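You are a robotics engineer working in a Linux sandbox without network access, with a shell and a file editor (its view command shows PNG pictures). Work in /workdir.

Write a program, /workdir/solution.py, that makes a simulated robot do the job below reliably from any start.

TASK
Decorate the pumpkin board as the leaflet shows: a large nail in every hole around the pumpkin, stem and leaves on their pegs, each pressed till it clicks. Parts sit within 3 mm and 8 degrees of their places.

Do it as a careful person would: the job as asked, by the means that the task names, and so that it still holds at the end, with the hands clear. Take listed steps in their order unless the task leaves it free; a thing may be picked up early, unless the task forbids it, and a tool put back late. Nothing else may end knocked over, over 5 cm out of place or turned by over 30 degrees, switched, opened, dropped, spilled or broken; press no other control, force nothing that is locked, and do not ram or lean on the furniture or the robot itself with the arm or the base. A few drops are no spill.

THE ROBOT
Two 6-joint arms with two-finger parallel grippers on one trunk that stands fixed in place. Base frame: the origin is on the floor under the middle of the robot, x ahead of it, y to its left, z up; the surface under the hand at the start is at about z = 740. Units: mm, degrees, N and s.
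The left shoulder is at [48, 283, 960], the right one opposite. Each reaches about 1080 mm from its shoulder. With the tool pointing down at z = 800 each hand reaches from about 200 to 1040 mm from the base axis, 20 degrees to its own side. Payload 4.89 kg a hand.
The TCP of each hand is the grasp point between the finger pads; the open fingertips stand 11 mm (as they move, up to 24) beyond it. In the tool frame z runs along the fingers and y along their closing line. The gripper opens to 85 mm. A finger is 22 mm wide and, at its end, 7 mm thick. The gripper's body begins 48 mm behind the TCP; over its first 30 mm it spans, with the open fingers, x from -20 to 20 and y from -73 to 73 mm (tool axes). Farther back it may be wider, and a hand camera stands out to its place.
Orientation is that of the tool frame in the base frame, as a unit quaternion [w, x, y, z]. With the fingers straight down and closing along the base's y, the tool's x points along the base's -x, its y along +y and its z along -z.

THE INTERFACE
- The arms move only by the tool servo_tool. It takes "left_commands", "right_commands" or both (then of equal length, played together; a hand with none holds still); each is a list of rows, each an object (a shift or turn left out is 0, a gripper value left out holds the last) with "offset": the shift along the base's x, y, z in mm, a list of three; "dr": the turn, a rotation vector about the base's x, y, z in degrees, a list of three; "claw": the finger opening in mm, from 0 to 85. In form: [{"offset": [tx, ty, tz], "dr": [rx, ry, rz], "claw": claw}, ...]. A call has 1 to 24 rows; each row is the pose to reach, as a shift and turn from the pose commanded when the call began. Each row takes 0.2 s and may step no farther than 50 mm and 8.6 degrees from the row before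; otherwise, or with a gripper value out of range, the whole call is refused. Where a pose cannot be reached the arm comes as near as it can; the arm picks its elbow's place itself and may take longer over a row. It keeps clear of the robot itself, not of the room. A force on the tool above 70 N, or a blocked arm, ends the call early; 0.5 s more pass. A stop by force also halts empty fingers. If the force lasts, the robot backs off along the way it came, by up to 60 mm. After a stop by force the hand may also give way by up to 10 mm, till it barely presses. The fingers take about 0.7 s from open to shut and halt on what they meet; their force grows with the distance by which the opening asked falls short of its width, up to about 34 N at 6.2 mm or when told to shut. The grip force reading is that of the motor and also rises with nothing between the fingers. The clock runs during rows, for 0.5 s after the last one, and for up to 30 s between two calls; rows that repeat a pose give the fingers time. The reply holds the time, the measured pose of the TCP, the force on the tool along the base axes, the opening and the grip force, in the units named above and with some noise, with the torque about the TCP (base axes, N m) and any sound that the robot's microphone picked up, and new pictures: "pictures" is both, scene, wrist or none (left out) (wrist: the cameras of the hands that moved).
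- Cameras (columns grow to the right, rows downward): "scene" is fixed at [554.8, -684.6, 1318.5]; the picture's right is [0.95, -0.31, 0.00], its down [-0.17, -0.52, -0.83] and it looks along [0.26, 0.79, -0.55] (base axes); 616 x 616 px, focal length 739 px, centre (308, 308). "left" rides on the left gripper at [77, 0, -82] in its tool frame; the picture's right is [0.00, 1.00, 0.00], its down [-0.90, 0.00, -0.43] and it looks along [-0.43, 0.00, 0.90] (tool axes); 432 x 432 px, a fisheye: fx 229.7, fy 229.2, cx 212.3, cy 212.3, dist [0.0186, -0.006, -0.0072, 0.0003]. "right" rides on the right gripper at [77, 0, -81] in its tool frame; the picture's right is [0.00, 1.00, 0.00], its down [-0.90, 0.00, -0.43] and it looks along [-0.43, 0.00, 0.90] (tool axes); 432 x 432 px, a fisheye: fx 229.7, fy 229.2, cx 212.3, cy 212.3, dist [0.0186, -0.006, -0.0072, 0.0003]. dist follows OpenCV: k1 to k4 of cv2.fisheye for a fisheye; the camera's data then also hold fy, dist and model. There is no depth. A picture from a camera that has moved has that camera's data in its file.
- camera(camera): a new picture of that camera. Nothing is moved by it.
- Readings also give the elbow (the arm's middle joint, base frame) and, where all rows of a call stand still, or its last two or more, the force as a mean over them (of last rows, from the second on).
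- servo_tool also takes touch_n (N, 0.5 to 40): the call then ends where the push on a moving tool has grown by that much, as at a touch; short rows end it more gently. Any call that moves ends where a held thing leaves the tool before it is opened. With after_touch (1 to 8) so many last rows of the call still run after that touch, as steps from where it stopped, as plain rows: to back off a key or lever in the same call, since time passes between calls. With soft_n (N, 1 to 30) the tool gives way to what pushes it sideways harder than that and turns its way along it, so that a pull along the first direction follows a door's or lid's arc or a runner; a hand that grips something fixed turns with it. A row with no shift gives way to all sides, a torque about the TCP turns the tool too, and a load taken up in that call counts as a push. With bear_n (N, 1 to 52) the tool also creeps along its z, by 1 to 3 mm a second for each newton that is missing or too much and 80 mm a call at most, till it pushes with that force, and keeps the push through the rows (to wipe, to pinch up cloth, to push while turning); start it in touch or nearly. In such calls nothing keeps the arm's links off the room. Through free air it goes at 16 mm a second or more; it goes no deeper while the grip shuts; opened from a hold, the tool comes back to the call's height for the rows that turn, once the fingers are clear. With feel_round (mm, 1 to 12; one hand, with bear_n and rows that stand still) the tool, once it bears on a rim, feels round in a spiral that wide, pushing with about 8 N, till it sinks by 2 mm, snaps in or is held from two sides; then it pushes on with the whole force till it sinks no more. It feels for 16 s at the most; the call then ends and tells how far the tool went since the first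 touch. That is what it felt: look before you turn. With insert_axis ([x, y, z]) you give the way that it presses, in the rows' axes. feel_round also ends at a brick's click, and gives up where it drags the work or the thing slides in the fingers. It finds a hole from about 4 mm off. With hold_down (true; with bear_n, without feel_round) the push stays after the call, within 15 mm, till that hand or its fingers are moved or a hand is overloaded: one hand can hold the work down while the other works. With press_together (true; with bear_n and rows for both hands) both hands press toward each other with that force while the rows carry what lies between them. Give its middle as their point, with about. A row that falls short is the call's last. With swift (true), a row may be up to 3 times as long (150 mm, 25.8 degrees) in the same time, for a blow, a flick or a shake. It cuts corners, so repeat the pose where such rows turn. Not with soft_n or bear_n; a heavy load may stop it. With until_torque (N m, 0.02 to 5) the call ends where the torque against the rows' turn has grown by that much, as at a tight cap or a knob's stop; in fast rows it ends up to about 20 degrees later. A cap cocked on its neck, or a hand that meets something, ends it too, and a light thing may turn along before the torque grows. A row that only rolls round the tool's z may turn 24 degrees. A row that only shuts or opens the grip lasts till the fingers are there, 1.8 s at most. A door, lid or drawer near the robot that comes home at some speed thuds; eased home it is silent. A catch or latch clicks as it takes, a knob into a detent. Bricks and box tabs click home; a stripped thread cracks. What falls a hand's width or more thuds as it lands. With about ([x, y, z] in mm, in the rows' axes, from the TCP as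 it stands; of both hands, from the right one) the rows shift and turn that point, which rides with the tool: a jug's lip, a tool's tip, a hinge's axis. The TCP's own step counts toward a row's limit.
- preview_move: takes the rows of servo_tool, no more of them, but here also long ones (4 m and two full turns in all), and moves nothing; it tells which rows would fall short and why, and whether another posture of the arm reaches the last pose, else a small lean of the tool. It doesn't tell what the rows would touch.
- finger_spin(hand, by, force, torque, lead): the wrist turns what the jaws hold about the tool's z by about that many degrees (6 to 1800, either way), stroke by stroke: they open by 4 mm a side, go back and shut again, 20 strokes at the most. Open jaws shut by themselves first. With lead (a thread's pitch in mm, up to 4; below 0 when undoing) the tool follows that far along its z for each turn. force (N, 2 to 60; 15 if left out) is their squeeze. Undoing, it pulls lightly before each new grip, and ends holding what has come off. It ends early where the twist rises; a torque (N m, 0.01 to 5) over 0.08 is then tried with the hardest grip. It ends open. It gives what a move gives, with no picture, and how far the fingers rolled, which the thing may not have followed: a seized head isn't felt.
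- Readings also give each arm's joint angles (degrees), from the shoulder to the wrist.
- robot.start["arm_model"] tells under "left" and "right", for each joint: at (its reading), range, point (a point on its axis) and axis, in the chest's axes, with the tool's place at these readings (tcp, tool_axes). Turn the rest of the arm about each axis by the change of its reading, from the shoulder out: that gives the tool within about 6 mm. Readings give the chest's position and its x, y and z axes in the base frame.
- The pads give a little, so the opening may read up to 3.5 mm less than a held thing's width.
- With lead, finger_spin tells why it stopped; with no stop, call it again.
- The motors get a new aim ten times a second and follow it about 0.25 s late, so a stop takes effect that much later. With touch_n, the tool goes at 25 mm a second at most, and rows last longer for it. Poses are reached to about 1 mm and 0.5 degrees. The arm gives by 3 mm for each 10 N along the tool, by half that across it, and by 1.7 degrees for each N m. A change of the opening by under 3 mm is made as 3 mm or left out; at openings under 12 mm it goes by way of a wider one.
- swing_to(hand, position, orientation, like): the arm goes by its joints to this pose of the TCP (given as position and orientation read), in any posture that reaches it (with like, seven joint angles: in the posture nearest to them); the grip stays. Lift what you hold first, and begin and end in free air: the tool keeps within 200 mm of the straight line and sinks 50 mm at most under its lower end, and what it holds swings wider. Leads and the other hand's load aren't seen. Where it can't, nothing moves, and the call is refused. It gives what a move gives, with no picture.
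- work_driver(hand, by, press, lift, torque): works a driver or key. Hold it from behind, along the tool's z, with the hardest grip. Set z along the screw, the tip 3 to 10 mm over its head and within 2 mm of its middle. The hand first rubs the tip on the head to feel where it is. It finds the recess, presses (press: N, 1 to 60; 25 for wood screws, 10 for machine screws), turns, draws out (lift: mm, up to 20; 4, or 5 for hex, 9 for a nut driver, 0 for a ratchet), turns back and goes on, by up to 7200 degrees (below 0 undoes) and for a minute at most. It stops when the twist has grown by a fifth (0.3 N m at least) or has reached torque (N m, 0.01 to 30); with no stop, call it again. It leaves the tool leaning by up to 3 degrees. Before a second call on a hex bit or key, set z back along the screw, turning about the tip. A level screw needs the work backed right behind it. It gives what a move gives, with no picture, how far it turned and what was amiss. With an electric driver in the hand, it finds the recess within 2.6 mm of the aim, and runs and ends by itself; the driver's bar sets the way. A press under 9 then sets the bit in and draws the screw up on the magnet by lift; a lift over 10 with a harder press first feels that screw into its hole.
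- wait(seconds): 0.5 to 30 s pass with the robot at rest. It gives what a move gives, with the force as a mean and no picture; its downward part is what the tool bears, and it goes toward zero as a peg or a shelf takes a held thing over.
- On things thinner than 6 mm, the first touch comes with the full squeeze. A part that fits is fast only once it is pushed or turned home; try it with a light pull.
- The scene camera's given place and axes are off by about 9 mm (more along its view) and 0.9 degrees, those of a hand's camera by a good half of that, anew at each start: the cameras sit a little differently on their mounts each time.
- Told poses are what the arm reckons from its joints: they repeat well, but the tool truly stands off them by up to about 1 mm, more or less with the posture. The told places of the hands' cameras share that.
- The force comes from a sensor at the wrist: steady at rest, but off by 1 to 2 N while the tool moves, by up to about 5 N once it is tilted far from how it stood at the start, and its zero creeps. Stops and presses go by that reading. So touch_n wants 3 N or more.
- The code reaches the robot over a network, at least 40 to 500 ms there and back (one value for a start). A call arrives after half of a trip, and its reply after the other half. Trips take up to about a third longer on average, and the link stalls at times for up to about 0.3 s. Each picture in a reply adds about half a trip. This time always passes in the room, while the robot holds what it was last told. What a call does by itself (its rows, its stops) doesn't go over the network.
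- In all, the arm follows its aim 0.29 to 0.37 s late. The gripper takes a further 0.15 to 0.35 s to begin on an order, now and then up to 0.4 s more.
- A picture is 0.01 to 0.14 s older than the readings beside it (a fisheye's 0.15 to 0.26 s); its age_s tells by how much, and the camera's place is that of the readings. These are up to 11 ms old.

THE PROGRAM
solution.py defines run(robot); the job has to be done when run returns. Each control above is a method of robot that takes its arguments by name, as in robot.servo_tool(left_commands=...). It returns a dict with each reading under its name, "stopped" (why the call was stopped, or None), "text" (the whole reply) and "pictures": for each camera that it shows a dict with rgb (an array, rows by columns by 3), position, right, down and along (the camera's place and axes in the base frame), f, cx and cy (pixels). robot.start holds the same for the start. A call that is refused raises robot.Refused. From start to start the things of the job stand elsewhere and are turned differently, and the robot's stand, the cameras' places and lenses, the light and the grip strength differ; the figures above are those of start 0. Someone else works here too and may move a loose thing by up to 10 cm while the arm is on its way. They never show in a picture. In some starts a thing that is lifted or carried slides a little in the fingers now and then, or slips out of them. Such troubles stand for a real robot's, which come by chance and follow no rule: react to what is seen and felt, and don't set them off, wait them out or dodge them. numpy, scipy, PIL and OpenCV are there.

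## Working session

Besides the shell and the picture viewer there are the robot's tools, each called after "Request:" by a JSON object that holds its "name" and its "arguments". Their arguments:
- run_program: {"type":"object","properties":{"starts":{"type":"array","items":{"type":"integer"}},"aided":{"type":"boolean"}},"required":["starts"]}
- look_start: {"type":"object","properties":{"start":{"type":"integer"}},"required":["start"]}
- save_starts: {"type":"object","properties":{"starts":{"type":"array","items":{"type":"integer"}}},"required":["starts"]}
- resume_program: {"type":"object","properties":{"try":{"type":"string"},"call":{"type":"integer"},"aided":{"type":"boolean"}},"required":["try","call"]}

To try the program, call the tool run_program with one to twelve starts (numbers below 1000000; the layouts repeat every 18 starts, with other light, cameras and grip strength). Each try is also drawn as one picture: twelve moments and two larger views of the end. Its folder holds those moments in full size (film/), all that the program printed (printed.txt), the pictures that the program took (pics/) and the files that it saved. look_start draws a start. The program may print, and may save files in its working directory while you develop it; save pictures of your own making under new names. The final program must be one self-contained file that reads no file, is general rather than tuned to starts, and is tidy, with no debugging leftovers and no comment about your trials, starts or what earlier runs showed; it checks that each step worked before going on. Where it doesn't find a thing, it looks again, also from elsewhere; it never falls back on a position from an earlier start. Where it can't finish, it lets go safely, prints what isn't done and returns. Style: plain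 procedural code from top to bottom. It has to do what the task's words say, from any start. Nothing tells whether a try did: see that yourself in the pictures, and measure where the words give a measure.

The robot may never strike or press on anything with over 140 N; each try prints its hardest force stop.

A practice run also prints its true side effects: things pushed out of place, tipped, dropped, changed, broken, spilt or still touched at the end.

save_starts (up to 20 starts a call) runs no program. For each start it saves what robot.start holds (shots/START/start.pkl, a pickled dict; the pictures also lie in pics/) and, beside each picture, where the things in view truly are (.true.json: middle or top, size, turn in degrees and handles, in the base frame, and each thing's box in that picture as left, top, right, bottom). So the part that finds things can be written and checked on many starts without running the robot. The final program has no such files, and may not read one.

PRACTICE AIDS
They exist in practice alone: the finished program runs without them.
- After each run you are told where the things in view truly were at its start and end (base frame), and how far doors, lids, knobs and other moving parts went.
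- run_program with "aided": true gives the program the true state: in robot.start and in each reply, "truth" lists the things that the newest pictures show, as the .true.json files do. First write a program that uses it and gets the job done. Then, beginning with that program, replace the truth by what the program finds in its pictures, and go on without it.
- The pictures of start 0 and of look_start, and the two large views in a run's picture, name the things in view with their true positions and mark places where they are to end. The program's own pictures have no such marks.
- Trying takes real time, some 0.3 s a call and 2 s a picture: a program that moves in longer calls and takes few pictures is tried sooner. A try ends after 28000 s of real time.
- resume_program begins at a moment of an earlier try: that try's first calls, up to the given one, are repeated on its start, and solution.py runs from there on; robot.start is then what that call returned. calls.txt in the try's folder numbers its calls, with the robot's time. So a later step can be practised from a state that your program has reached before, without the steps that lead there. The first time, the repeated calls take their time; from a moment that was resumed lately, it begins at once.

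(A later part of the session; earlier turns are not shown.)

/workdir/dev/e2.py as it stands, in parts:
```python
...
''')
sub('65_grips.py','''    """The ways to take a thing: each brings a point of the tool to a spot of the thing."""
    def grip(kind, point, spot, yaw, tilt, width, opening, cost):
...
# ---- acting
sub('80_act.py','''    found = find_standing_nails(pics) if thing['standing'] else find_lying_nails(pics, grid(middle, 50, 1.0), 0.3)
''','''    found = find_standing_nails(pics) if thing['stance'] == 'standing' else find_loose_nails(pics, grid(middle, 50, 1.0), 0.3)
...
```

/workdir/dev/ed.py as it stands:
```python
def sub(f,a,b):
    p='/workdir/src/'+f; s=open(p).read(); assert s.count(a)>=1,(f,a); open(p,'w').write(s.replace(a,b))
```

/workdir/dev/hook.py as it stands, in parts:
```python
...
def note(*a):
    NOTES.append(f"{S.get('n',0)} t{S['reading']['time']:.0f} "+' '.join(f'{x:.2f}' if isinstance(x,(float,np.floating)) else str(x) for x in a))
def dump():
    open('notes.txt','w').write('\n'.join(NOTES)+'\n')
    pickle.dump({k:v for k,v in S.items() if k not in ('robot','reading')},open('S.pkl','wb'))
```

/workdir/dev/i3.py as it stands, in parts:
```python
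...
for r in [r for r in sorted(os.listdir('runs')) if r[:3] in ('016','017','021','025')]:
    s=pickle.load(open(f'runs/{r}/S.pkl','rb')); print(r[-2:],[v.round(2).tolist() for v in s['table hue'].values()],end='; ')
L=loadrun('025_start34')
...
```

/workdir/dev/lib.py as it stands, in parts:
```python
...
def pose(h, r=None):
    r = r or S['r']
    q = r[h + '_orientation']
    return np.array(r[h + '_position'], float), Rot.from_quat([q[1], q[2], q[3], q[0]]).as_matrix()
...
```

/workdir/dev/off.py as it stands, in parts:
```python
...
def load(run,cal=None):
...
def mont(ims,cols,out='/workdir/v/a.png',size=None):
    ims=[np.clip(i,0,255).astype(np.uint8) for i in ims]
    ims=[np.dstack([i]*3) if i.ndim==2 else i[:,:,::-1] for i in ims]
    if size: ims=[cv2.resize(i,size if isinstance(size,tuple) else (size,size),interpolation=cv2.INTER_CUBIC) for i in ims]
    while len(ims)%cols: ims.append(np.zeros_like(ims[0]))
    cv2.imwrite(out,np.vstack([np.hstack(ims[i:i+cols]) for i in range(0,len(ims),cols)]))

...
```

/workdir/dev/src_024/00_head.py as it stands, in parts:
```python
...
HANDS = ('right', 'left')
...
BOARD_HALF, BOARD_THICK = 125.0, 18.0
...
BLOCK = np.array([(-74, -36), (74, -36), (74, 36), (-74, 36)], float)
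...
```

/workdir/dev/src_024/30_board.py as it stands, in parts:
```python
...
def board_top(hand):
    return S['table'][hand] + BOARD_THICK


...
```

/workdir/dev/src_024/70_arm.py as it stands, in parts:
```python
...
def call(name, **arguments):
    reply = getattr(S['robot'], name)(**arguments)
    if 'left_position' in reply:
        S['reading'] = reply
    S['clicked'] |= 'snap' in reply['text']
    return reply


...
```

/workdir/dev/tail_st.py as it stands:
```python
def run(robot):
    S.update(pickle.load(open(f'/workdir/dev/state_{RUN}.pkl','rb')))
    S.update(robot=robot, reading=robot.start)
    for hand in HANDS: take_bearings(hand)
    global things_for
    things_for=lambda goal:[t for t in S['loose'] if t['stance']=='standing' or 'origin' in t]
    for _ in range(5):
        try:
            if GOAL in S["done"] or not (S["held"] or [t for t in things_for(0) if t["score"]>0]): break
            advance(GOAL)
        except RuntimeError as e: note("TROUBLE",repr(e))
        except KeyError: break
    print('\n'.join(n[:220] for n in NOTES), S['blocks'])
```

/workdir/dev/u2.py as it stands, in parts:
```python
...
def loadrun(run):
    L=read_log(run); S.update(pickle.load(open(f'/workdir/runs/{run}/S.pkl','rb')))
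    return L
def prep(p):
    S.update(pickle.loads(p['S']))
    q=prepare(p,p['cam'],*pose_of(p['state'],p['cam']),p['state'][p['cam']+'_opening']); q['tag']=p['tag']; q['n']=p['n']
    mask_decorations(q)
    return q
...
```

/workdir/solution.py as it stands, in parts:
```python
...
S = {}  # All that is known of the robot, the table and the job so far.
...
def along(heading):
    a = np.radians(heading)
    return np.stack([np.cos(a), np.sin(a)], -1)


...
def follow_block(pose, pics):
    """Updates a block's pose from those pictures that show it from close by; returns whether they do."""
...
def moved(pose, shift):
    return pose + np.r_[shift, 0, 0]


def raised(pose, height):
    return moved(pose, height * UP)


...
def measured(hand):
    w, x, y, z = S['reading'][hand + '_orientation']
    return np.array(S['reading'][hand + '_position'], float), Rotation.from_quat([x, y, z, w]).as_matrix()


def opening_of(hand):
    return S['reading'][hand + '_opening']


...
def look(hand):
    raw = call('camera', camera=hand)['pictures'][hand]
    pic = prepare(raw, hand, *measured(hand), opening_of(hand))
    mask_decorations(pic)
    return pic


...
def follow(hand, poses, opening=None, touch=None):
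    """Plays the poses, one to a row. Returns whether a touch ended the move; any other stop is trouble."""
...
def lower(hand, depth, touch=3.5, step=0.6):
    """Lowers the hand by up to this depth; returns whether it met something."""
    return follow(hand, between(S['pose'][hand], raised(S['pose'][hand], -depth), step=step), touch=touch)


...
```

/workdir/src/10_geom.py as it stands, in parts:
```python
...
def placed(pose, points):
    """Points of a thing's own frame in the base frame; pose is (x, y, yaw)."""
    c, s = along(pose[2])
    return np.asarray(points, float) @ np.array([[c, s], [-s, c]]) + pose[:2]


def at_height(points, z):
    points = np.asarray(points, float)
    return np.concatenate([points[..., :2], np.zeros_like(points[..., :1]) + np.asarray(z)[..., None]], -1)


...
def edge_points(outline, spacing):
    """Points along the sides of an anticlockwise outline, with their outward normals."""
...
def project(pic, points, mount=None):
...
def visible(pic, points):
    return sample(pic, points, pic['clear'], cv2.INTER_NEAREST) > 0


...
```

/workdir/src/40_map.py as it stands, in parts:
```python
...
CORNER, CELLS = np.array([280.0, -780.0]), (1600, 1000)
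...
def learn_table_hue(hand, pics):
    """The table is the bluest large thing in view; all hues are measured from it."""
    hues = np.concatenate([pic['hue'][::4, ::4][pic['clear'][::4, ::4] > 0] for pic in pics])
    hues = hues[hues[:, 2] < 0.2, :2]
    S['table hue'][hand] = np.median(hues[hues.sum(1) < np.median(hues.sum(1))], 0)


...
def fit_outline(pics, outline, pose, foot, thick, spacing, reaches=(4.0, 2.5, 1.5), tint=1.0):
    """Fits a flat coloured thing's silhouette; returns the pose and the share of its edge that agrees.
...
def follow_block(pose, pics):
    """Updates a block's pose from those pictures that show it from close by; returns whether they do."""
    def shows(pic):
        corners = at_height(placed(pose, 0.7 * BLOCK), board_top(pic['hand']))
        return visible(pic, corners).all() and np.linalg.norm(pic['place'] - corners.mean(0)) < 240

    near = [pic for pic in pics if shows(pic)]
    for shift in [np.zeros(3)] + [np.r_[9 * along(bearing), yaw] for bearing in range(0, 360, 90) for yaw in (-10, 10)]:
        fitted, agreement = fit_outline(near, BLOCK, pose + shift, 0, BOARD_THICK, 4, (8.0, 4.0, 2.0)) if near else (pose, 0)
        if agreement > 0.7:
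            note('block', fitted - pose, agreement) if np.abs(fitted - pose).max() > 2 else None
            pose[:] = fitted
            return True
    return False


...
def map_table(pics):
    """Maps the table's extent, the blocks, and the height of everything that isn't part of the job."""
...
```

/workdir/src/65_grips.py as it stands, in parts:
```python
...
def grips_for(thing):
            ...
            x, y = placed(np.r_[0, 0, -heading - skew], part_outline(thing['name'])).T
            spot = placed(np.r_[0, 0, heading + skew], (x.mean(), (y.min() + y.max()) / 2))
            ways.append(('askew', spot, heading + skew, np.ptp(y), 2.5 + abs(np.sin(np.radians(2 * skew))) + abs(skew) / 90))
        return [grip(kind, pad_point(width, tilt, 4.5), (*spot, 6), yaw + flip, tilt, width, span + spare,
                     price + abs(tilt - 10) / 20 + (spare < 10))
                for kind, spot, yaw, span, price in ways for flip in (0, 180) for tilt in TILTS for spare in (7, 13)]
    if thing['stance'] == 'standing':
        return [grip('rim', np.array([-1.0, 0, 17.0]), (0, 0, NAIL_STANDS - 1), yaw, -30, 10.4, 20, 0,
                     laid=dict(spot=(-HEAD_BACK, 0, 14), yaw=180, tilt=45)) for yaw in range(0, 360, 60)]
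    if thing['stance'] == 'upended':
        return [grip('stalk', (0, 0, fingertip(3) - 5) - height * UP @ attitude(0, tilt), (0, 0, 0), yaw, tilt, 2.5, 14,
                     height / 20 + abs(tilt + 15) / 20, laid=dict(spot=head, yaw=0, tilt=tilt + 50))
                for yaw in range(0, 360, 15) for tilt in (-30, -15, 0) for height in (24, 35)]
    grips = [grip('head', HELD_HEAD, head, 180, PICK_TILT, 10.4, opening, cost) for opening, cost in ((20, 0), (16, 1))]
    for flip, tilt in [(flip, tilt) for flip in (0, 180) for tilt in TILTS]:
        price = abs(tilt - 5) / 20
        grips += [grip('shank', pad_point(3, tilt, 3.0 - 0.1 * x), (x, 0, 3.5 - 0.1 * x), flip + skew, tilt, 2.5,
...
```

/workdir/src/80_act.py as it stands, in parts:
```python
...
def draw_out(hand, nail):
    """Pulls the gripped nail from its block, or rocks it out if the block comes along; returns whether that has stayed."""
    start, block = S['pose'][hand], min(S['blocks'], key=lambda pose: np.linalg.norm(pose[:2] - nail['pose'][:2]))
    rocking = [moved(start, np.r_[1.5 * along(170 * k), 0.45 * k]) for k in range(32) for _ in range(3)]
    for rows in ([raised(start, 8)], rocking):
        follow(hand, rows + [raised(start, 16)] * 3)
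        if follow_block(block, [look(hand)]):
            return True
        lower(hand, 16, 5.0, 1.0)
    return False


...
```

```bash
cd /workdir; grep SURVEY runs/030_start66/notes.txt; cat dev/u2.py; cat dev/off.py | head -60; cat dev/h5.py; python3 - <<'E'
exec(open('/workdir/dev/u2.py').read())
L=loadrun('030_start66')
for p in L:
    if 1210<p['n']<1260: print(p['n'],[ (t['centre'],t.get('tilt')) for t in p['truth'] or [] if t['name']=='large nail' and np.linalg.norm(np.array(t['centre'][:2])-(740,248))<70])
E
```

```text
1387 t1493 SURVEY [('na', [800.0, -243.0, 334.0], 1.08), ('na', [969.0, -253.0, 288.0], 1.07), ('na', [634.0, 232.0, 156.0], 1.06), ('na', [527.0, -13.0, 282.0], 1.06), ('na', [793.0, 368.0, 204.0], 1.02), ('na', [515.0, 192.0, 149.0], 0.99), ('na', [627.0, -178.0, 224.0], 0.94), ('na', [676.0, -259.0, 330.0], 0.88), ('na', [545.0, -235.0, 92.0], 0.83), ('na', [818.0, 307.0, 162.0], 0.8), ('na', [757.0, 260.0, 215.0], 0.4), ('na', [756.0, 290.0, 194.0], 0.29), ('na', [815.0, -75.0, 20.0], 0.28), ('na', [882.0, 135.0, 272.0], 0.26)]
exec(open('/workdir/dev/off.py').read())
def loadrun(run):
    L=read_log(run); S.update(pickle.load(open(f'/workdir/runs/{run}/S.pkl','rb')))
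    return L
def prep(p):
    S.update(pickle.loads(p['S']))
    q=prepare(p,p['cam'],*pose_of(p['state'],p['cam']),p['state'][p['cam']+'_opening']); q['tag']=p['tag']; q['n']=p['n']
    mask_decorations(q)
    return q
def note(*a): pass
def why(hand,pose,opening,room,fit='tight'):
    ends,body=hand_points(round(opening)); out=[]
    for pts,layer,m in ((ends,fit,0),(body,'body',2),(None,'arm',8)):
        sp=(posture(hand,pose[None])[3][:,:,None]+45*BALL).reshape(-1,3) if pts is None else carried(pose,pts)
        c=sp[:,2]-S['table'][hand]-lookup(room[layer],sp)-m
        if c.min()<0: out.append(f'{layer}{c.min():.0f}@{sp[c.argmin()].round()}')
    return out
def fixold():
    if 'extent' in S: S['front'],S['left']=S['extent'][0][0]+7,S['extent'][1][1]
# offline helpers
import glob,pickle,sys,time
for f in sorted(glob.glob('/workdir/src/[0-8]*.py')): exec(compile(open(f).read(),f,'exec'))
np.set_printoptions(precision=2, suppress=True, linewidth=200)
def pose_of(st,h):
    q=st[h+'_orientation']; return np.array(st[h+'_position'],float),Rotation.from_quat([q[1],q[2],q[3],q[0]]).as_matrix()
def run_of(s): return f'010_start{s}' if s<9 else f'011_start{s}'
def load(run,cal=None):
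    S['mount']={h:np.zeros(6) for h in HANDS}; S['table']={h:740.0 for h in HANDS}
    if cal: S['mount'],S['table'],S['board']=cal
    L=pickle.load(open(f'/workdir/runs/{run}/log.pkl','rb')); pics=[]; things=[]
    for p in L:
        for t in p.get('truth') or []:
            if not any(u['name']==t['name'] and np.linalg.norm(np.subtract(u['centre'],t['centre']))<2 for u in things): things.append(t)
        if p['cam'] in HANDS:
            q=prepare(p,p['cam'],*pose_of(p['state'],p['cam']),p['state'][p['cam']+'_opening']); q['tag']=p['tag']; pics.append(q)
    return pics,things
def mont(ims,cols,out='/workdir/v/a.png',size=None):
    ims=[np.clip(i,0,255).astype(np.uint8) for i in ims]
    ims=[np.dstack([i]*3) if i.ndim==2 else i[:,:,::-1] for i in ims]
    if size: ims=[cv2.resize(i,size if isinstance(size,tuple) else (size,size),interpolation=cv2.INTER_CUBIC) for i in ims]
    while len(ims)%cols: ims.append(np.zeros_like(ims[0]))
    cv2.imwrite(out,np.vstack([np.hstack(ims[i:i+cols]) for i in range(0,len(ims),cols)]))

def read_log(run):
    import os
    f=f'/workdir/runs/{run}/log.seq'
    if not os.path.exists(f): return pickle.load(open(f'/workdir/runs/{run}/log.pkl','rb'))
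    L=[]; f=open(f,'rb')
    while True:
        try: L.append(pickle.load(f))
        except EOFError: return L
exec(open('/workdir/dev/u2.py').read())
run=sys.argv[1]; spot=np.array([float(sys.argv[2]),float(sys.argv[3]),float(sys.argv[4])]); lo,hi=int(sys.argv[5]),int(sys.argv[6])
L=loadrun(run); pics=[prep(p) for p in L if lo<=p['n']<=hi]
pics=sorted(pics,key=lambda p:-view_weight(p,spot[None])[0])[:6]; ims=[]
for p in pics:
    u,v=project(p,spot); im=cv2.getRectSubPix(p['rgb'],(120,120),(float(u),float(v))); im=cv2.resize(im,(420,420),interpolation=cv2.INTER_CUBIC)
    cv2.circle(im,(210,210),40,(255,0,0),1); cv2.putText(im,str(p['n']),(5,20),0,0.6,(255,0,0),2); ims.append(im)
mont(ims,3)
1212 [([739.0, 247.0, 783.0], 2)]
1214 [([740.0, 248.0, 784.0], 2)]
1215 [([740.0, 248.0, 784.0], 2)]
1220 [([757.0, 260.0, 761.0], 84)]
1222 [([757.0, 260.0, 761.0], 84)]
1225 [([757.0, 260.0, 761.0], 84)]
1227 [([757.0, 260.0, 761.0], 84)]
1229 [([757.0, 260.0, 761.0], 84)]
1231 [([757.0, 260.0, 761.0], 84)]
1233 [([757.0, 260.0, 761.0], 84)]
1235 [([757.0, 260.0, 761.0], 84)]
1237 [([757.0, 260.0, 761.0], 84)]
1239 [([757.0, 260.0, 761.0], 84)]
1243 [([757.0, 260.0, 761.0], 84)]
1245 [([757.0, 260.0, 761.0], 84)]
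1247 [([757.0, 260.0, 761.0], 84)]
1249 [([757.0, 260.0, 761.0], 84)]
1251 [([757.0, 260.0, 761.0], 84)]
1253 [([757.0, 260.0, 761.0], 84)]
1255 [([757.0, 260.0, 761.0], 84)]
1257 [([757.0, 260.0, 761.0], 84)]
1259 [([757.0, 260.0, 761.0], 84)]
```

```bash
cd /workdir; python3 dev/h5.py 030_start66 757 260 761 1216 1250; grep -n "" runs/030_start66/notes.txt | tail -5 | cut -c1-160
```

```text
25:1229 t1152 look nail [740.47 248.42   0.  ] 0.97 -> None
26:1229 t1152 search [740.47 248.42]
27:1277 t1249 leaflet 989.00 425
28:1387 t1493 leaflet 989.00 429
29:1387 t1493 SURVEY [('na', [800.0, -243.0, 334.0], 1.08), ('na', [969.0, -253.0, 288.0], 1.07), ('na', [634.0, 232.0, 156.0], 1.06), ('na', [527.0, -13.0, 282
```

View /workdir/v/a.png

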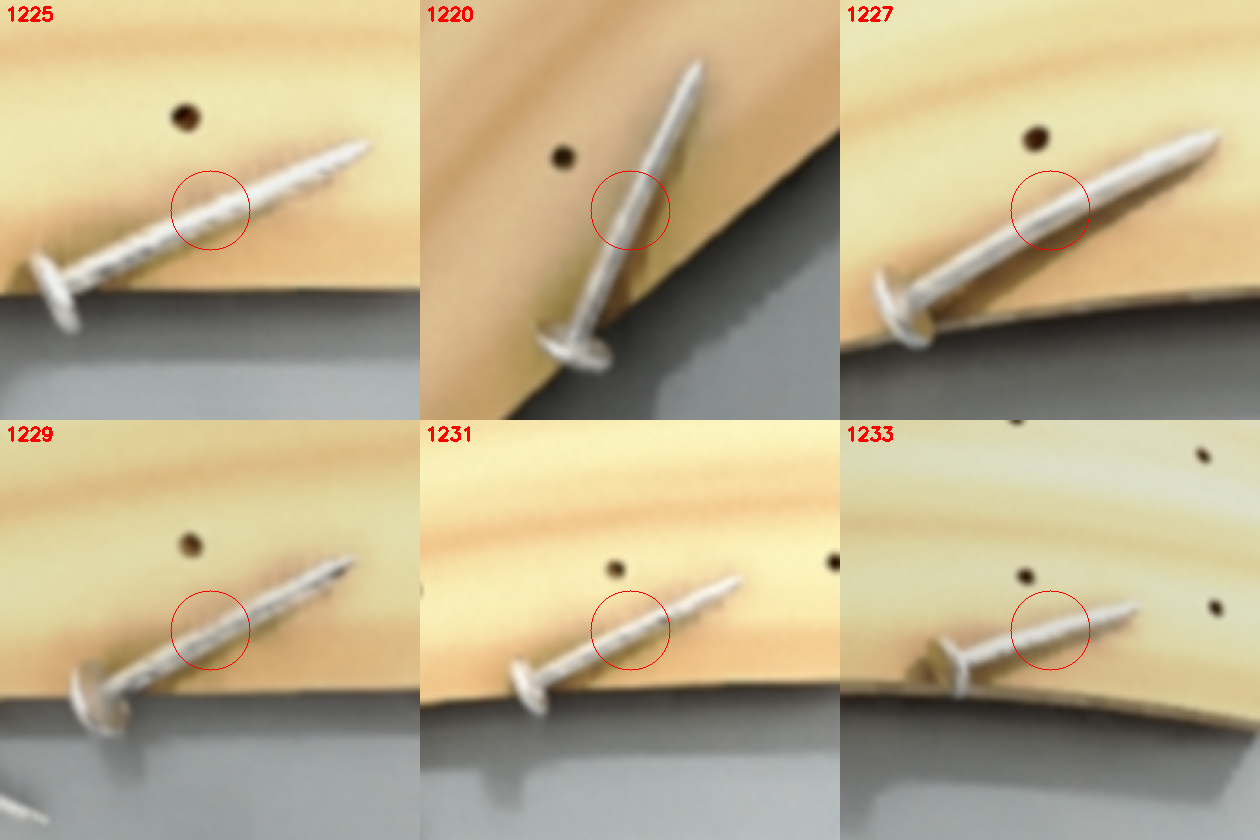

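```bash
cd /workdir; cat dev/ed.py; python3 - <<'E'
import sys; sys.path.insert(0,'dev')
from ed import sub
sub('80_act.py','''    """Pulls the gripped nail from its block, or rocks it out if the block comes along; returns whether that has stayed."""
    start, block = S['pose'][hand], min(S['blocks'], key=lambda pose: np.linalg.norm(pose[:2] - nail['pose'][:2]))
    rocking = [moved(start, np.r_[1.5 * along(170 * k), 0.45 * k]) for k in range(32) for _ in range(3)]
    for rows in ([raised(start, 8)], rocking):
        follow(hand, rows + [raised(start, 16)] * 3)
        if follow_block(block, [look(hand)]):
            return True
        lower(hand, 16, 5.0, 1.0)
    return False
''','''    """Pulls the gripped nail from its block, and every other time rocks it too; returns whether the block has stayed."""
    start, block = S['pose'][hand], min(S['blocks'], key=lambda pose: np.linalg.norm(pose[:2] - nail['pose'][:2]))
    rocking = [moved(start, np.r_[1.5 * along(170 * k), 0.45 * k]) for k in range(32) for _ in range(3)]
    follow(hand, ([raised(start, 8)] if len(nail['failed']) % 2 else rocking) + [raised(start, 16)] * 2)
    if follow_block(block, [look(hand)]):
        return True
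    lower(hand, 16, 5.0, 4.0)
    return False
''')
sub('65_grips.py',"for yaw in range(0, 360, 60)]","for yaw in range(0, 360, 30)]")
E
cat > dev/tail_st2.py <<'E'
_draw=draw_out
def truth_near(hand,tag):
    pic=look(hand); t=S['reading'].get('truth') or []
    note(tag,[(u['centre'],u.get('tilt'),u['yaw']) for u in t if u['name']=='large nail' and np.linalg.norm(np.array(u['centre'][:2])-SPOT)<55 and u['centre'][2]>755],measured(hand)[0],opening_of(hand))
_take=take
def take(hand,thing,grip):
    try: return _take(hand,thing,grip)
    finally: truth_near(hand,'after take')
E
sed -i 's/for _ in range(5):/for _ in range(9):/' dev/tail_st.py
(cat src/[0-9]*.py dev/hook.py; echo "RUN='025_start66'; GOAL=5; SPOT=(720,248)"; cat dev/tail_st2.py dev/tail_st.py dev/tail.py) > solution.py; python3 -m py_compile solution.py
```

```text
def sub(f,a,b):
    p='/workdir/src/'+f; s=open(p).read(); assert s.count(a)>=1,(f,a); open(p,'w').write(s.replace(a,b))
```

Request:
{"name": "resume_program", "arguments": {"try": "025_start66", "call": 430, "aided": true}}

```text
start 66: the program ran to its end; ended at 1158 s after 65 calls; force stops 0; side effects: none; picture: runs/032_start66/film.png
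truly, at the start (base frame, mm): drilled pumpkin board middle [810.0, 25.0, 753.0], turned -90.0 degrees; large nail middle [958.0, 106.0, 743.0], turned -100.0 degrees; large nail middle [639.0, -70.0, 743.0], turned -88.0 degrees; large nail middle [635.0, 232.0, 743.0], turned 88.0 degrees; large nail middle [516.0, 193.0, 743.0], turned -143.0 degrees; large nail middle [635.0, 138.0, 743.0], turned 154.0 degrees; large nail middle [526.0, -12.0, 743.0], turned -146.0 degrees; large nail middle [676.0, -259.0, 743.0], turned -98.0 degrees; large nail middle [800.0, -242.0, 743.0], turned 41.0 degrees; large nail middle [860.0, -132.0, 743.0], turned 99.0 degrees; large nail middle [627.0, -178.0, 743.0], turned 156.0 degrees; large nail middle [545.0, -235.0, 743.0], turned 161.0 degrees; large nail middle [969.0, -252.0, 743.0], turned -4.0 degrees; large nail middle [612.0, 20.0, 743.0], turned 138.0 degrees; curly stem middle [903.0, -204.0, 746.0], turned 75.0 degrees; thick green leaf middle [898.0, 204.0, 746.0], turned -87.0 degrees
truly, at the end (base frame, mm): drilled pumpkin board middle [810.0, 25.0, 753.0], turned -90.0 degrees; large nail middle [854.0, -34.0, 766.0], turned -134.0 degrees; large nail middle [831.0, -60.0, 766.0], turned -176.0 degrees; large nail middle [635.0, 232.0, 743.0], turned 88.0 degrees; large nail middle [817.0, 308.0, 743.0], turned 94.0 degrees; large nail middle [516.0, 193.0, 743.0], turned -143.0 degrees; large nail middle [766.0, -68.0, 766.0], turned 136.0 degrees; large nail middle [741.0, 253.0, 761.0], turned 86.0 degrees; large nail middle [792.0, 368.0, 743.0], turned 136.0 degrees; large nail middle [526.0, -12.0, 743.0], turned -146.0 degrees; large nail middle [676.0, -259.0, 743.0], turned -98.0 degrees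; large nail middle [800.0, -242.0, 743.0], turned 41.0 degrees; large nail middle [863.0, -3.0, 766.0], turned -144.0 degrees; large nail middle [627.0, -178.0, 743.0], turned 156.0 degrees; large nail middle [545.0, -235.0, 743.0], turned 161.0 degrees; large nail middle [969.0, -252.0, 743.0], turned -4.0 degrees
1162 t1031 GOAL 5 left rim -30 False
1168 t1041 doubt (array([719.99, 247.  ,   0.  ]), 0.98, 0.0)
1175 t1051 look nail [720.22 247.48   0.  ] 0.79 -> (array([719.96, 247.5 ,   0.  ]), 0.96, 0.0)
1179 t1063 take left rim -30 0 [-1.  0. 17.] touched False 0.00 [-0.3   0.1   0.41]
1181 t1066 width 10.40 26.30
1187 t1075 after take [([725.0, 247.0, 773.0], 2, 80.0)] [710.8 247.5 841.2] 20.00
1187 t1075 GOAL 5 left rim -30 False
1192 t1082 block [ 7.88  8.78 12.96] 0.88
1192 t1082 doubt (array([728.99, 247.28,   0.  ]), 1.0, 0.0)
1199 t1093 look nail [719.96 247.5    0.  ] 0.96 -> (array([725.69, 247.59,   0.  ]), 0.91, 0.0)
1203 t1106 take left rim -30 30 [-1.  0. 17.] touched False 0.00 [-0.57  0.5   0.41]
1205 t1108 width 10.40 27.20
1215 t1141 after take [([741.0, 253.0, 761.0], 84, 86.0)] [717.7 243.1 848.9] 20.40
1215 t1141 GOAL 5 left rim -30 False
1220 t1148 block [-3.37 -1.44 -1.32] 0.93
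1220 t1148 doubt None
1227 t1158 look nail [725.69 247.59   0.  ] 0.91 -> None [array([763.76, 237.86,  12.14]), array([ 760.29, -179.97,    0.04])]
cpu 3 MB 180 pics 19 surveys [0] trouble 0
```

```bash
cd /workdir; sed -n '/^120[3-9]\|^121[0-6]/p' runs/032_start66/calls.txt | cut -c1-220; tail -30 runs/032_start66/calls.txt | cut -c1-160 | head -24; python3 - <<'E'
exec(open('/workdir/dev/u2.py').read())
L=loadrun('032_start66'); ims=[]
for p in L:
    if 'draw_out' in p['tag']:
        q=prep(p); im=q['rgb'].copy(); 
        b=min(S['blocks'],key=lambda b:np.linalg.norm(b[:2]-(720,248)))
        print(p['n'],p['state']['left_opening'],p['state']['left_position'],b,[(t['centre'],t.get('tilt')) for t in p['truth'] or [] if t['name']=='large nail' and np.linalg.norm(np.array(t['centre'][:2])-(730,248))<40])
        print(visible(q,at_height(placed(b,0.7*BLOCK),758)))
        for u in project(q,at_height(placed(b,edge_points(BLOCK,6)[0]),758)): cv2.circle(im,(int(u[0]),int(u[1])),1,(255,0,0),-1)
        im[q['clear']==0]//=2
        ims.append(im)
mont(ims,2,size=700)
E
```

```text
466 1093.2 s servo_tool
467 1093.6 s camera
468 1096.2 s servo_tool
469 1100.0 s servo_tool
470 1103.1 s servo_tool
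471 1105.5 s servo_tool
472 1106.9 s servo_tool
473 1108.5 s servo_tool
474 1114.3 s servo_tool
475 1120.2 s servo_tool
476 1126.1 s servo_tool
477 1131.9 s servo_tool
478 1133.4 s servo_tool
479 1133.8 s camera
480 1136.2 s servo_tool
481 1137.8 s servo_tool
482 1140.6 s servo_tool
483 1141.0 s camera
484 1143.1 s servo_tool
485 1145.4 s servo_tool
486 1145.8 s camera
487 1147.8 s servo_tool
488 1148.2 s camera
489 1150.4 s servo_tool
1183 10.4 [710.3, 247.7, 814.5] [760.03 230.15   0.23] [([722.0, 248.0, 782.0], 8)]
[ True  True False  True]
1211 10.4 [717.2, 242.8, 822.8] [767.31 239.02  13.43] [([722.0, 246.0, 789.0], 1)]
[ True  True False  True]
```

View /workdir/v/a.png

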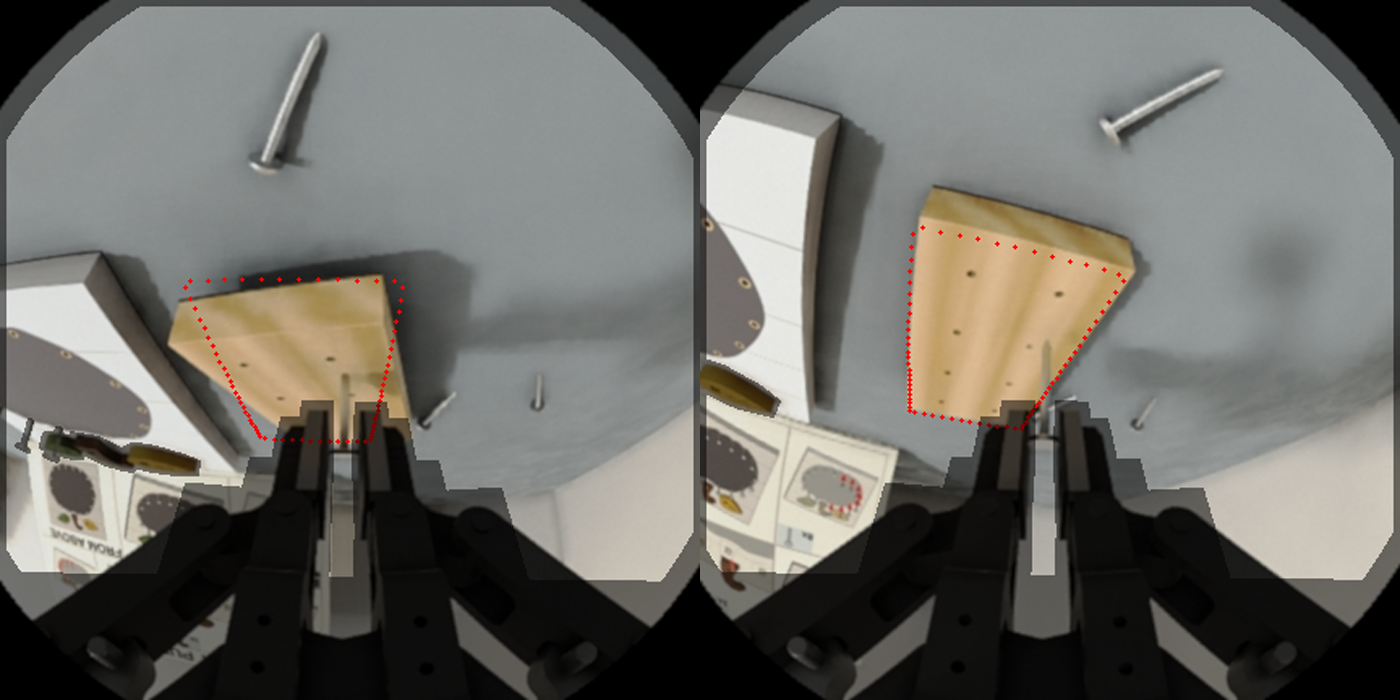

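```bash
cd /workdir; python3 - <<'E'
import sys; sys.path.insert(0,'dev')
from ed import sub
sub('40_map.py','''        corners = at_height(placed(pose, 0.7 * BLOCK), board_top(pic['hand']))
        return visible(pic, corners).all() and np.linalg.norm(pic['place'] - corners.mean(0)) < 240
''','''        rim = at_height(placed(pose, edge_points(BLOCK, 12)[0]), board_top(pic['hand']))
        return visible(pic, rim).mean() > 0.6 and np.linalg.norm(pic['place'] - rim.mean(0)) < 240
''')
E
cat > dev/j1.py <<'E'
exec(open('/workdir/dev/u2.py').read())
import os
for r in sorted(os.listdir('runs')):
    if int(r[:3])<17 or int(r.split('start')[1])%18 not in (12,15) or not os.path.exists(f'runs/{r}/S.pkl'): continue
    try: L=loadrun(r)
    except Exception as e: continue
    for p in L:
        if ('draw_out' in p['tag']):
            try: q=prep(p)
            except Exception as e: print(r,'x',e); continue
            h=p['cam']; tcp=np.array(p['state'][h+'_position'])
            b=min(S['blocks'],key=lambda b:np.linalg.norm(b[:2]-tcp[:2])).copy(); b0=b.copy()
            rim = at_height(placed(b, edge_points(BLOCK, 12)[0]), 758)
            ag=max(fit_outline([q], BLOCK, b + s, 0, BOARD_THICK, 4, (8.0, 4.0, 2.0))[1] for s in [np.zeros(3)] + [np.r_[9 * along(bearing), yaw] for bearing in range(0, 360, 90) for yaw in (-10, 10)])
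            print(r,p['n'],p['state'][h+'_opening'],tcp[2],round(visible(q,rim).mean(),2),round(ag,2),follow_block(b,[q]),b-b0,[(t['centre'][2],t.get('tilt')) for t in p['truth'] or [] if t['name']=='large nail' and np.linalg.norm(np.array(t['centre'][:2])-tcp[:2])<35])
E
python3 dev/j1.py
```

```text
019_start48 146 0.0 814.0 0.75 0.98 True [ 9.82 10.19 10.36] [(761.0, 84)]
020_start48 493 10.5 814.1 0.72 0.99 True [-1.51  7.57 10.01] [(783.0, 3)]
025_start51 282 10.6 814.0 0.92 0.99 True [-0.85 -0.16 -0.72] [(782.0, 3)]
026_start66 1182 10.4 797.7 0.67 0.97 True [ 2.71  8.24 10.46] [(768.0, 1)]
026_start66 1184 0.0 797.5 0.72 0.98 True [13.28  9.65 13.97] [(768.0, 3)]
026_start66 1186 0.0 797.6 0.72 0.96 True [13.1   9.6  13.79] [(769.0, 3)]
027_start66 1198 10.8 798.7 0.78 0.97 True [3.78 1.96 9.04] [(768.0, 2)]
027_start66 1200 0.0 799.6 0.72 0.81 True [15.98 18.36 26.5 ] [(769.0, 3)]
028_start66 1198 10.4 799.3 0.61 0.99 True [ 6.    9.2  11.81] [(769.0, 2)]
028_start66 1200 0.0 799.4 0.69 0.82 True [16.69 10.   10.48] [(772.0, 3)]
028_start66 1202 0.0 799.4 0.69 0.76 True [16.33 10.04 10.52] [(773.0, 2)]
029_start66 1183 10.4 814.4 0.75 0.51 False [0. 0. 0.] [(782.0, 9)]
029_start66 1206 10.8 822.1 0.78 0.7 True [12.3  14.37 12.61] [(788.0, 8)]
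030_start66 1182 10.4 796.6 0.44 1.0 False [0. 0. 0.] [(767.0, 1)]
030_start66 1184 0.0 797.4 0.44 0.81 False [0. 0. 0.] [(768.0, 3)]
030_start66 1204 10.4 796.4 0.56 1.0 False [0. 0. 0.] [(768.0, 3)]
030_start66 1206 10.4 799.2 0.58 0.83 False [0. 0. 0.] [(775.0, 5)]
030_start66 1208 10.4 802.8 0.58 1.0 False [0. 0. 0.] [(775.0, 2)]
030_start66 1210 10.4 806.6 0.61 1.0 True [ 0.06 -1.65 -2.08] [(779.0, 2)]
030_start66 1212 10.4 810.6 0.58 1.0 False [0. 0. 0.] [(783.0, 2)]
030_start66 1214 10.4 812.3 0.58 1.0 False [0. 0. 0.] [(784.0, 2)]
030_start66 1215 10.4 812.3 0.58 1.0 False [0. 0. 0.] [(784.0, 2)]
031_start66 1183 10.4 814.7 0.75 0.43 False [0. 0. 0.] [(782.0, 9)]
031_start66 1185 10.4 814.6 0.75 0.71 True [ 6.38  7.2  13.67] [(779.0, 9)]
031_start66 1187 0.0 815.2 0.81 0.98 True [-7.26 12.53 14.6 ] [(774.0, 4)]
031_start66 1209 10.4 823.4 1.0 0.55 False [0. 0. 0.] [(781.0, 4)]
031_start66 1211 0.0 822.6 1.0 0.95 True [-11.1  -17.08   3.48] [(759.0, 116)]
032_start66 1183 10.4 814.5 0.75 0.45 False [0. 0. 0.] [(782.0, 8)]
032_start66 1211 10.4 822.8 0.86 0.96 True [-3.25 -1.13 -1.39] [(789.0, 1)]
```

```bash
cd /workdir; python3 - <<'E'
import sys; sys.path.insert(0,'dev')
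from ed import sub
sub('40_map.py','''visible(pic, rim).mean() > 0.6 and''','''visible(pic, rim).mean() > 0.4 and''')
sub('40_map.py','''    for shift in [np.zeros(3)] + [np.r_[9 * along(bearing), yaw] for bearing in range(0, 360, 90) for yaw in (-10, 10)]:
        fitted, agreement = fit_outline(near, BLOCK, pose + shift, 0, BOARD_THICK, 4, (8.0, 4.0, 2.0)) if near else (pose, 0)
        if agreement > 0.7:
            note('block', fitted - pose, agreement) if np.abs(fitted - pose).max() > 2 else None
            pose[:] = fitted
            return True
    return False
''','''    shifts = [np.zeros(3)] + [np.r_[9 * along(bearing), yaw] for bearing in range(0, 360, 90) for yaw in (-10, 10)]
    fits = [fit_outline(near, BLOCK, pose + shift, 0, BOARD_THICK, 4, (8.0, 4.0, 2.0)) for shift in shifts if near]
    fitted, agreement = max(fits, key=lambda fit: fit[1], default=(pose, 0))
    if agreement > 0.78:
        note('block', fitted - pose, agreement) if np.abs(fitted - pose).max() > 2 else None
        pose[:] = fitted
    return agreement > 0.78
''')
E
(cat src/[0-9]*.py dev/hook.py; echo "RUN='025_start66'; GOAL=5; SPOT=(720,248)"; cat dev/tail_st2.py dev/tail_st.py dev/tail.py) > solution.py; python3 -m py_compile solution.py
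```

```text
(no output)
```

Request:
{"name": "resume_program", "arguments": {"try": "025_start66", "call": 430, "aided": true}}

```text
start 66: the program ran to its end; ended at 1197 s after 77 calls; force stops 0; side effects: none; picture: runs/033_start66/film.png
truly, at the start (base frame, mm): drilled pumpkin board middle [810.0, 25.0, 753.0], turned -90.0 degrees; large nail middle [958.0, 106.0, 743.0], turned -100.0 degrees; large nail middle [639.0, -70.0, 743.0], turned -88.0 degrees; large nail middle [635.0, 232.0, 743.0], turned 88.0 degrees; large nail middle [516.0, 193.0, 743.0], turned -143.0 degrees; large nail middle [635.0, 138.0, 743.0], turned 154.0 degrees; large nail middle [526.0, -12.0, 743.0], turned -146.0 degrees; large nail middle [676.0, -259.0, 743.0], turned -98.0 degrees; large nail middle [800.0, -242.0, 743.0], turned 41.0 degrees; large nail middle [860.0, -132.0, 743.0], turned 99.0 degrees; large nail middle [627.0, -178.0, 743.0], turned 156.0 degrees; large nail middle [545.0, -235.0, 743.0], turned 161.0 degrees; large nail middle [969.0, -252.0, 743.0], turned -4.0 degrees; large nail middle [612.0, 20.0, 743.0], turned 138.0 degrees; curly stem middle [903.0, -204.0, 746.0], turned 75.0 degrees; thick green leaf middle [898.0, 204.0, 746.0], turned -87.0 degrees
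truly, at the end (base frame, mm): drilled pumpkin board middle [810.0, 25.0, 753.0], turned -90.0 degrees; large nail middle [854.0, -34.0, 766.0], turned -134.0 degrees; large nail middle [831.0, -60.0, 766.0], turned -176.0 degrees; large nail middle [635.0, 232.0, 743.0], turned 88.0 degrees; large nail middle [516.0, 193.0, 743.0], turned -143.0 degrees; large nail middle [766.0, -68.0, 766.0], turned 136.0 degrees; large nail middle [748.0, -2.0, 761.0], turned 136.0 degrees; large nail middle [792.0, 368.0, 743.0], turned 136.0 degrees; large nail middle [526.0, -12.0, 743.0], turned -146.0 degrees; large nail middle [676.0, -259.0, 743.0], turned -98.0 degrees; large nail middle [800.0, -242.0, 743.0], turned 41.0 degrees; large nail middle [863.0, -3.0, 766.0], turned -144.0 degrees; large nail middle [627.0, -178.0, 743.0], turned 156.0 degrees; large nail middle [545.0, -235.0, 743.0], turned 161.0 degrees; large nail middle [969.0, -252.0, 743.0], turned -4.0 degrees; large nail middle [800.0, -72.0, 766.0], turned 132.0 degrees
1162 t1031 GOAL 5 left rim -30 False
1168 t1041 doubt (array([719.91, 247.3 ,   0.  ]), 0.98, 0.0)
1175 t1052 look nail [720.22 247.48   0.  ] 0.79 -> (array([720.01, 247.4 ,   0.  ]), 0.96, 0.0)
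1179 t1064 take left rim -30 0 [-1.  0. 17.] touched False 0.00 [-0.95 -0.1   0.51]
1181 t1067 width 10.40 25.90
1187 t1076 after take [([726.0, 247.0, 773.0], 2, 80.0)] [710.2 247.4 841.3] 20.00
1187 t1076 GOAL 5 left rim -30 False
1192 t1083 block [ 8.06  8.57 12.95] 0.94
1192 t1083 doubt (array([729.59, 247.58,   0.  ]), 1.0, 0.0)
1199 t1094 look nail [720.01 247.4    0.  ] 0.96 -> (array([726.4 , 247.56,   0.  ]), 0.89, 0.0)
1203 t1107 take left rim -30 30 [-1.  0. 17.] touched False 0.00 [ 0.21 -0.17  0.11]
1205 t1110 width 10.40 26.90
1211 t1135 block [-3.37 -1.83 -0.65] 0.94
1213 t1138 after take [([722.0, 245.0, 816.0], 1, 78.0)] [719.1 243.1 849. ] 10.40
1217 t1154 laid [580. 100.  40.] -0.50 10.40
1219 t1158 GOAL 5 left head 50.00 True
1224 t1164 look nail [580. 100.  40.] 1.00 -> (array([584.1 , 101.58,  40.21]), 0.99, 0.48)
1228 t1174 take left head 50.00 180 [-7.3  0.  20.6] touched True 0.27 [-0.32 -0.56 -0.  ]
1230 t1178 width 10.40 26.80
1232 t1180 after take [] [561.1  82.  794. ] 10.40
1235 t1188 board [809.22  24.34 270.36]
1239 t1197 TEXT stopped in row 4 (left hand): the held thing left the tool; the commanded pose is now the measured one
1239 t1197 TROUBLE RuntimeError('the left hand was stopped on its way') [array([764.65, 237.09,  12.69]), array([ 760.29, -179.97,    0.04])]
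cpu 4 MB 184 pics 18 surveys [0] trouble 1
```

```bash
cd /workdir; cat > dev/j2.py <<'E'
exec(open('/workdir/dev/u2.py').read())
import os
runs=[r for r in sorted(os.listdir('runs')) if r[:3] in ('016','017','021','025')]
out=[]
def lean_leaflet(heights,bare): out.append((r,k,S['board'].copy(),np.packbits(bare),heights[::2,::2].astype(np.float16)))
for r in runs[int(sys.argv[1])::2]:
    L=loadrun(r); ends=[int(l.split()[0]) for l in open(f'runs/{r}/notes.txt') if 'SURVEY' in l]
    for k,e in enumerate(ends[:3]):
        start=max(p['n'] for p in L if p['n']<=e and 'look_from_high' in p['tag'])-45
        ps=[p for p in L if start<=p['n']<=e]; pics=[prep(p) for p in ps]
        for h in HANDS: learn_table_hue(h,[p for p in pics if p['hand']==h and 'look_from_high' in p['tag']])
        map_table(pics)
pickle.dump(out,open(f'/tmp/bare{sys.argv[1]}.pkl','wb'))
E
(OMP_NUM_THREADS=1 python3 dev/j2.py 0 & OMP_NUM_THREADS=1 python3 dev/j2.py 1; wait); ls -la /tmp/bare*.pkl
```

```text
-rw-r--r-- 1 agent agent 18003650 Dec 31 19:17 /tmp/bare0.pkl
-rw-r--r-- 1 agent agent 17003473 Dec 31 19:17 /tmp/bare1.pkl
```

```bash
cd /workdir; cat > dev/j3.py <<'E'
exec(open('/workdir/dev/u2.py').read())
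D=sum((pickle.load(open(f'/tmp/bare{k}.pkl','rb')) for k in (0,1)),[])
def note(*a): print(a,end=' ')
ims=[]
for r,k,b,bits,h in sorted(D,key=lambda d:int(d[0].split('start')[1])%18):
    bare=np.unpackbits(bits).reshape(CELLS); S['board']=b; H=cv2.resize(h.astype(np.float32),CELLS[::-1],interpolation=cv2.INTER_NEAREST)
    lean_leaflet(H,bare); print(r,k,b.round())
    w=np.s_[int(-450-CORNER[1]):int(450-CORNER[1]),int(880-CORNER[0]):int(1200-CORNER[0])]
    im=np.dstack([np.sqrt(np.minimum(H[w],255)/255)*255]*3); im[...,2]=np.where(bare[w]>0,120,im[...,2]); im=im.astype(np.uint8).copy(); cv2.putText(im,r[-2:],(5,80),0,2.8,(255,0,0),5); ims.append(im)
mont(ims,14,size=(107,300))
E
python3 dev/j3.py
```

```text
('leaflet', np.float64(989.0), np.int64(429)) 021_start36 0 [806.  21. 269.]
('leaflet', np.float64(990.0), np.int64(320)) 016_start19 0 [633.  15. 174.]
('leaflet', np.float64(991.0), np.int64(425)) 016_start20 0 [832.  19.   7.]
('leaflet', np.float64(991.0), np.int64(425)) 021_start21 0 [685.  29. 181.]
('leaflet', np.float64(985.0), np.int64(425)) 016_start22 0 [827.  15. 267.]
('leaflet', np.float64(989.0), np.int64(501)) 017_start41 0 [773.   3.  89.]
('leaflet', np.float64(991.0), np.int64(427)) 017_start41 1 [766.   4.  89.]
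('leaflet', np.float64(991.0), np.int64(427)) 017_start41 2 [765.   3.  89.]
('leaflet', np.float64(989.0), np.int64(495)) 025_start59 0 [773.   2.  89.]
('leaflet', np.float64(989.0), np.int64(501)) 016_start23 0 [772.   3.  89.]
('leaflet', np.float64(989.0), np.int64(427)) 021_start24 0 [810.  76. 270.]
('leaflet', np.float64(991.0), np.int64(425)) 017_start25 0 [809.  25. 270.]
('leaflet', np.float64(989.0), np.int64(425)) 017_start26 0 [809.  25. 270.]
('leaflet', np.float64(989.0), np.int64(425)) 017_start27 0 [809.  25. 270.]
('leaflet', np.float64(991.0), np.int64(425)) 017_start27 1 [808.  25. 270.]
('leaflet', np.float64(989.0), np.int64(425)) 017_start27 2 [809.  25. 270.]
('leaflet', np.float64(989.0), np.int64(431)) 025_start45 0 [809.  24. 270.]
('leaflet', np.float64(987.0), np.int64(429)) 017_start28 0 [809.  24. 270.]
('leaflet', np.float64(989.0), np.int64(427)) 025_start29 0 [810.  25. 270.]
('leaflet', np.float64(991.0), np.int64(427)) 016_start30 0 [810.  25. 270.]
('leaflet', np.float64(989.0), np.int64(427)) 016_start30 1 [810.  25. 270.]
('leaflet', np.float64(991.0), np.int64(429)) 016_start30 2 [809.  24. 270.]
('leaflet', np.float64(989.0), np.int64(425)) 017_start48 0 [810.  24. 270.]
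('leaflet', np.float64(989.0), np.int64(427)) 017_start48 1 [809.  24. 270.]
('leaflet', np.float64(989.0), np.int64(429)) 017_start48 2 [809.  24. 270.]
('leaflet', np.float64(989.0), np.int64(429)) 025_start66 0 [810.  24. 270.]
('leaflet', np.float64(989.0), np.int64(429)) 025_start66 1 [809.  24. 270.]
('leaflet', np.float64(989.0), np.int64(425)) 021_start31 0 [810.  24. 270.]
('leaflet', np.float64(991.0), np.int64(425)) 021_start32 0 [810.  25. 270.]
('leaflet', np.float64(989.0), np.int64(429)) 016_start33 0 [795.  13. 271.]
('leaflet', np.float64(989.0), np.int64(427)) 025_start51 0 [796.  13. 271.]
('leaflet', np.float64(987.0), np.int64(431)) 025_start34 0 [809. 124. 270.]
('leaflet', np.float64(987.0), np.int64(288)) 025_start34 1 [808. 124. 270.]
('leaflet', np.float64(948.0), np.int64(181)) 025_start34 2 [808. 124. 270.]
('leaflet', np.float64(985.0), np.int64(427)) 021_start35 0 [809.  23. 270.]
```

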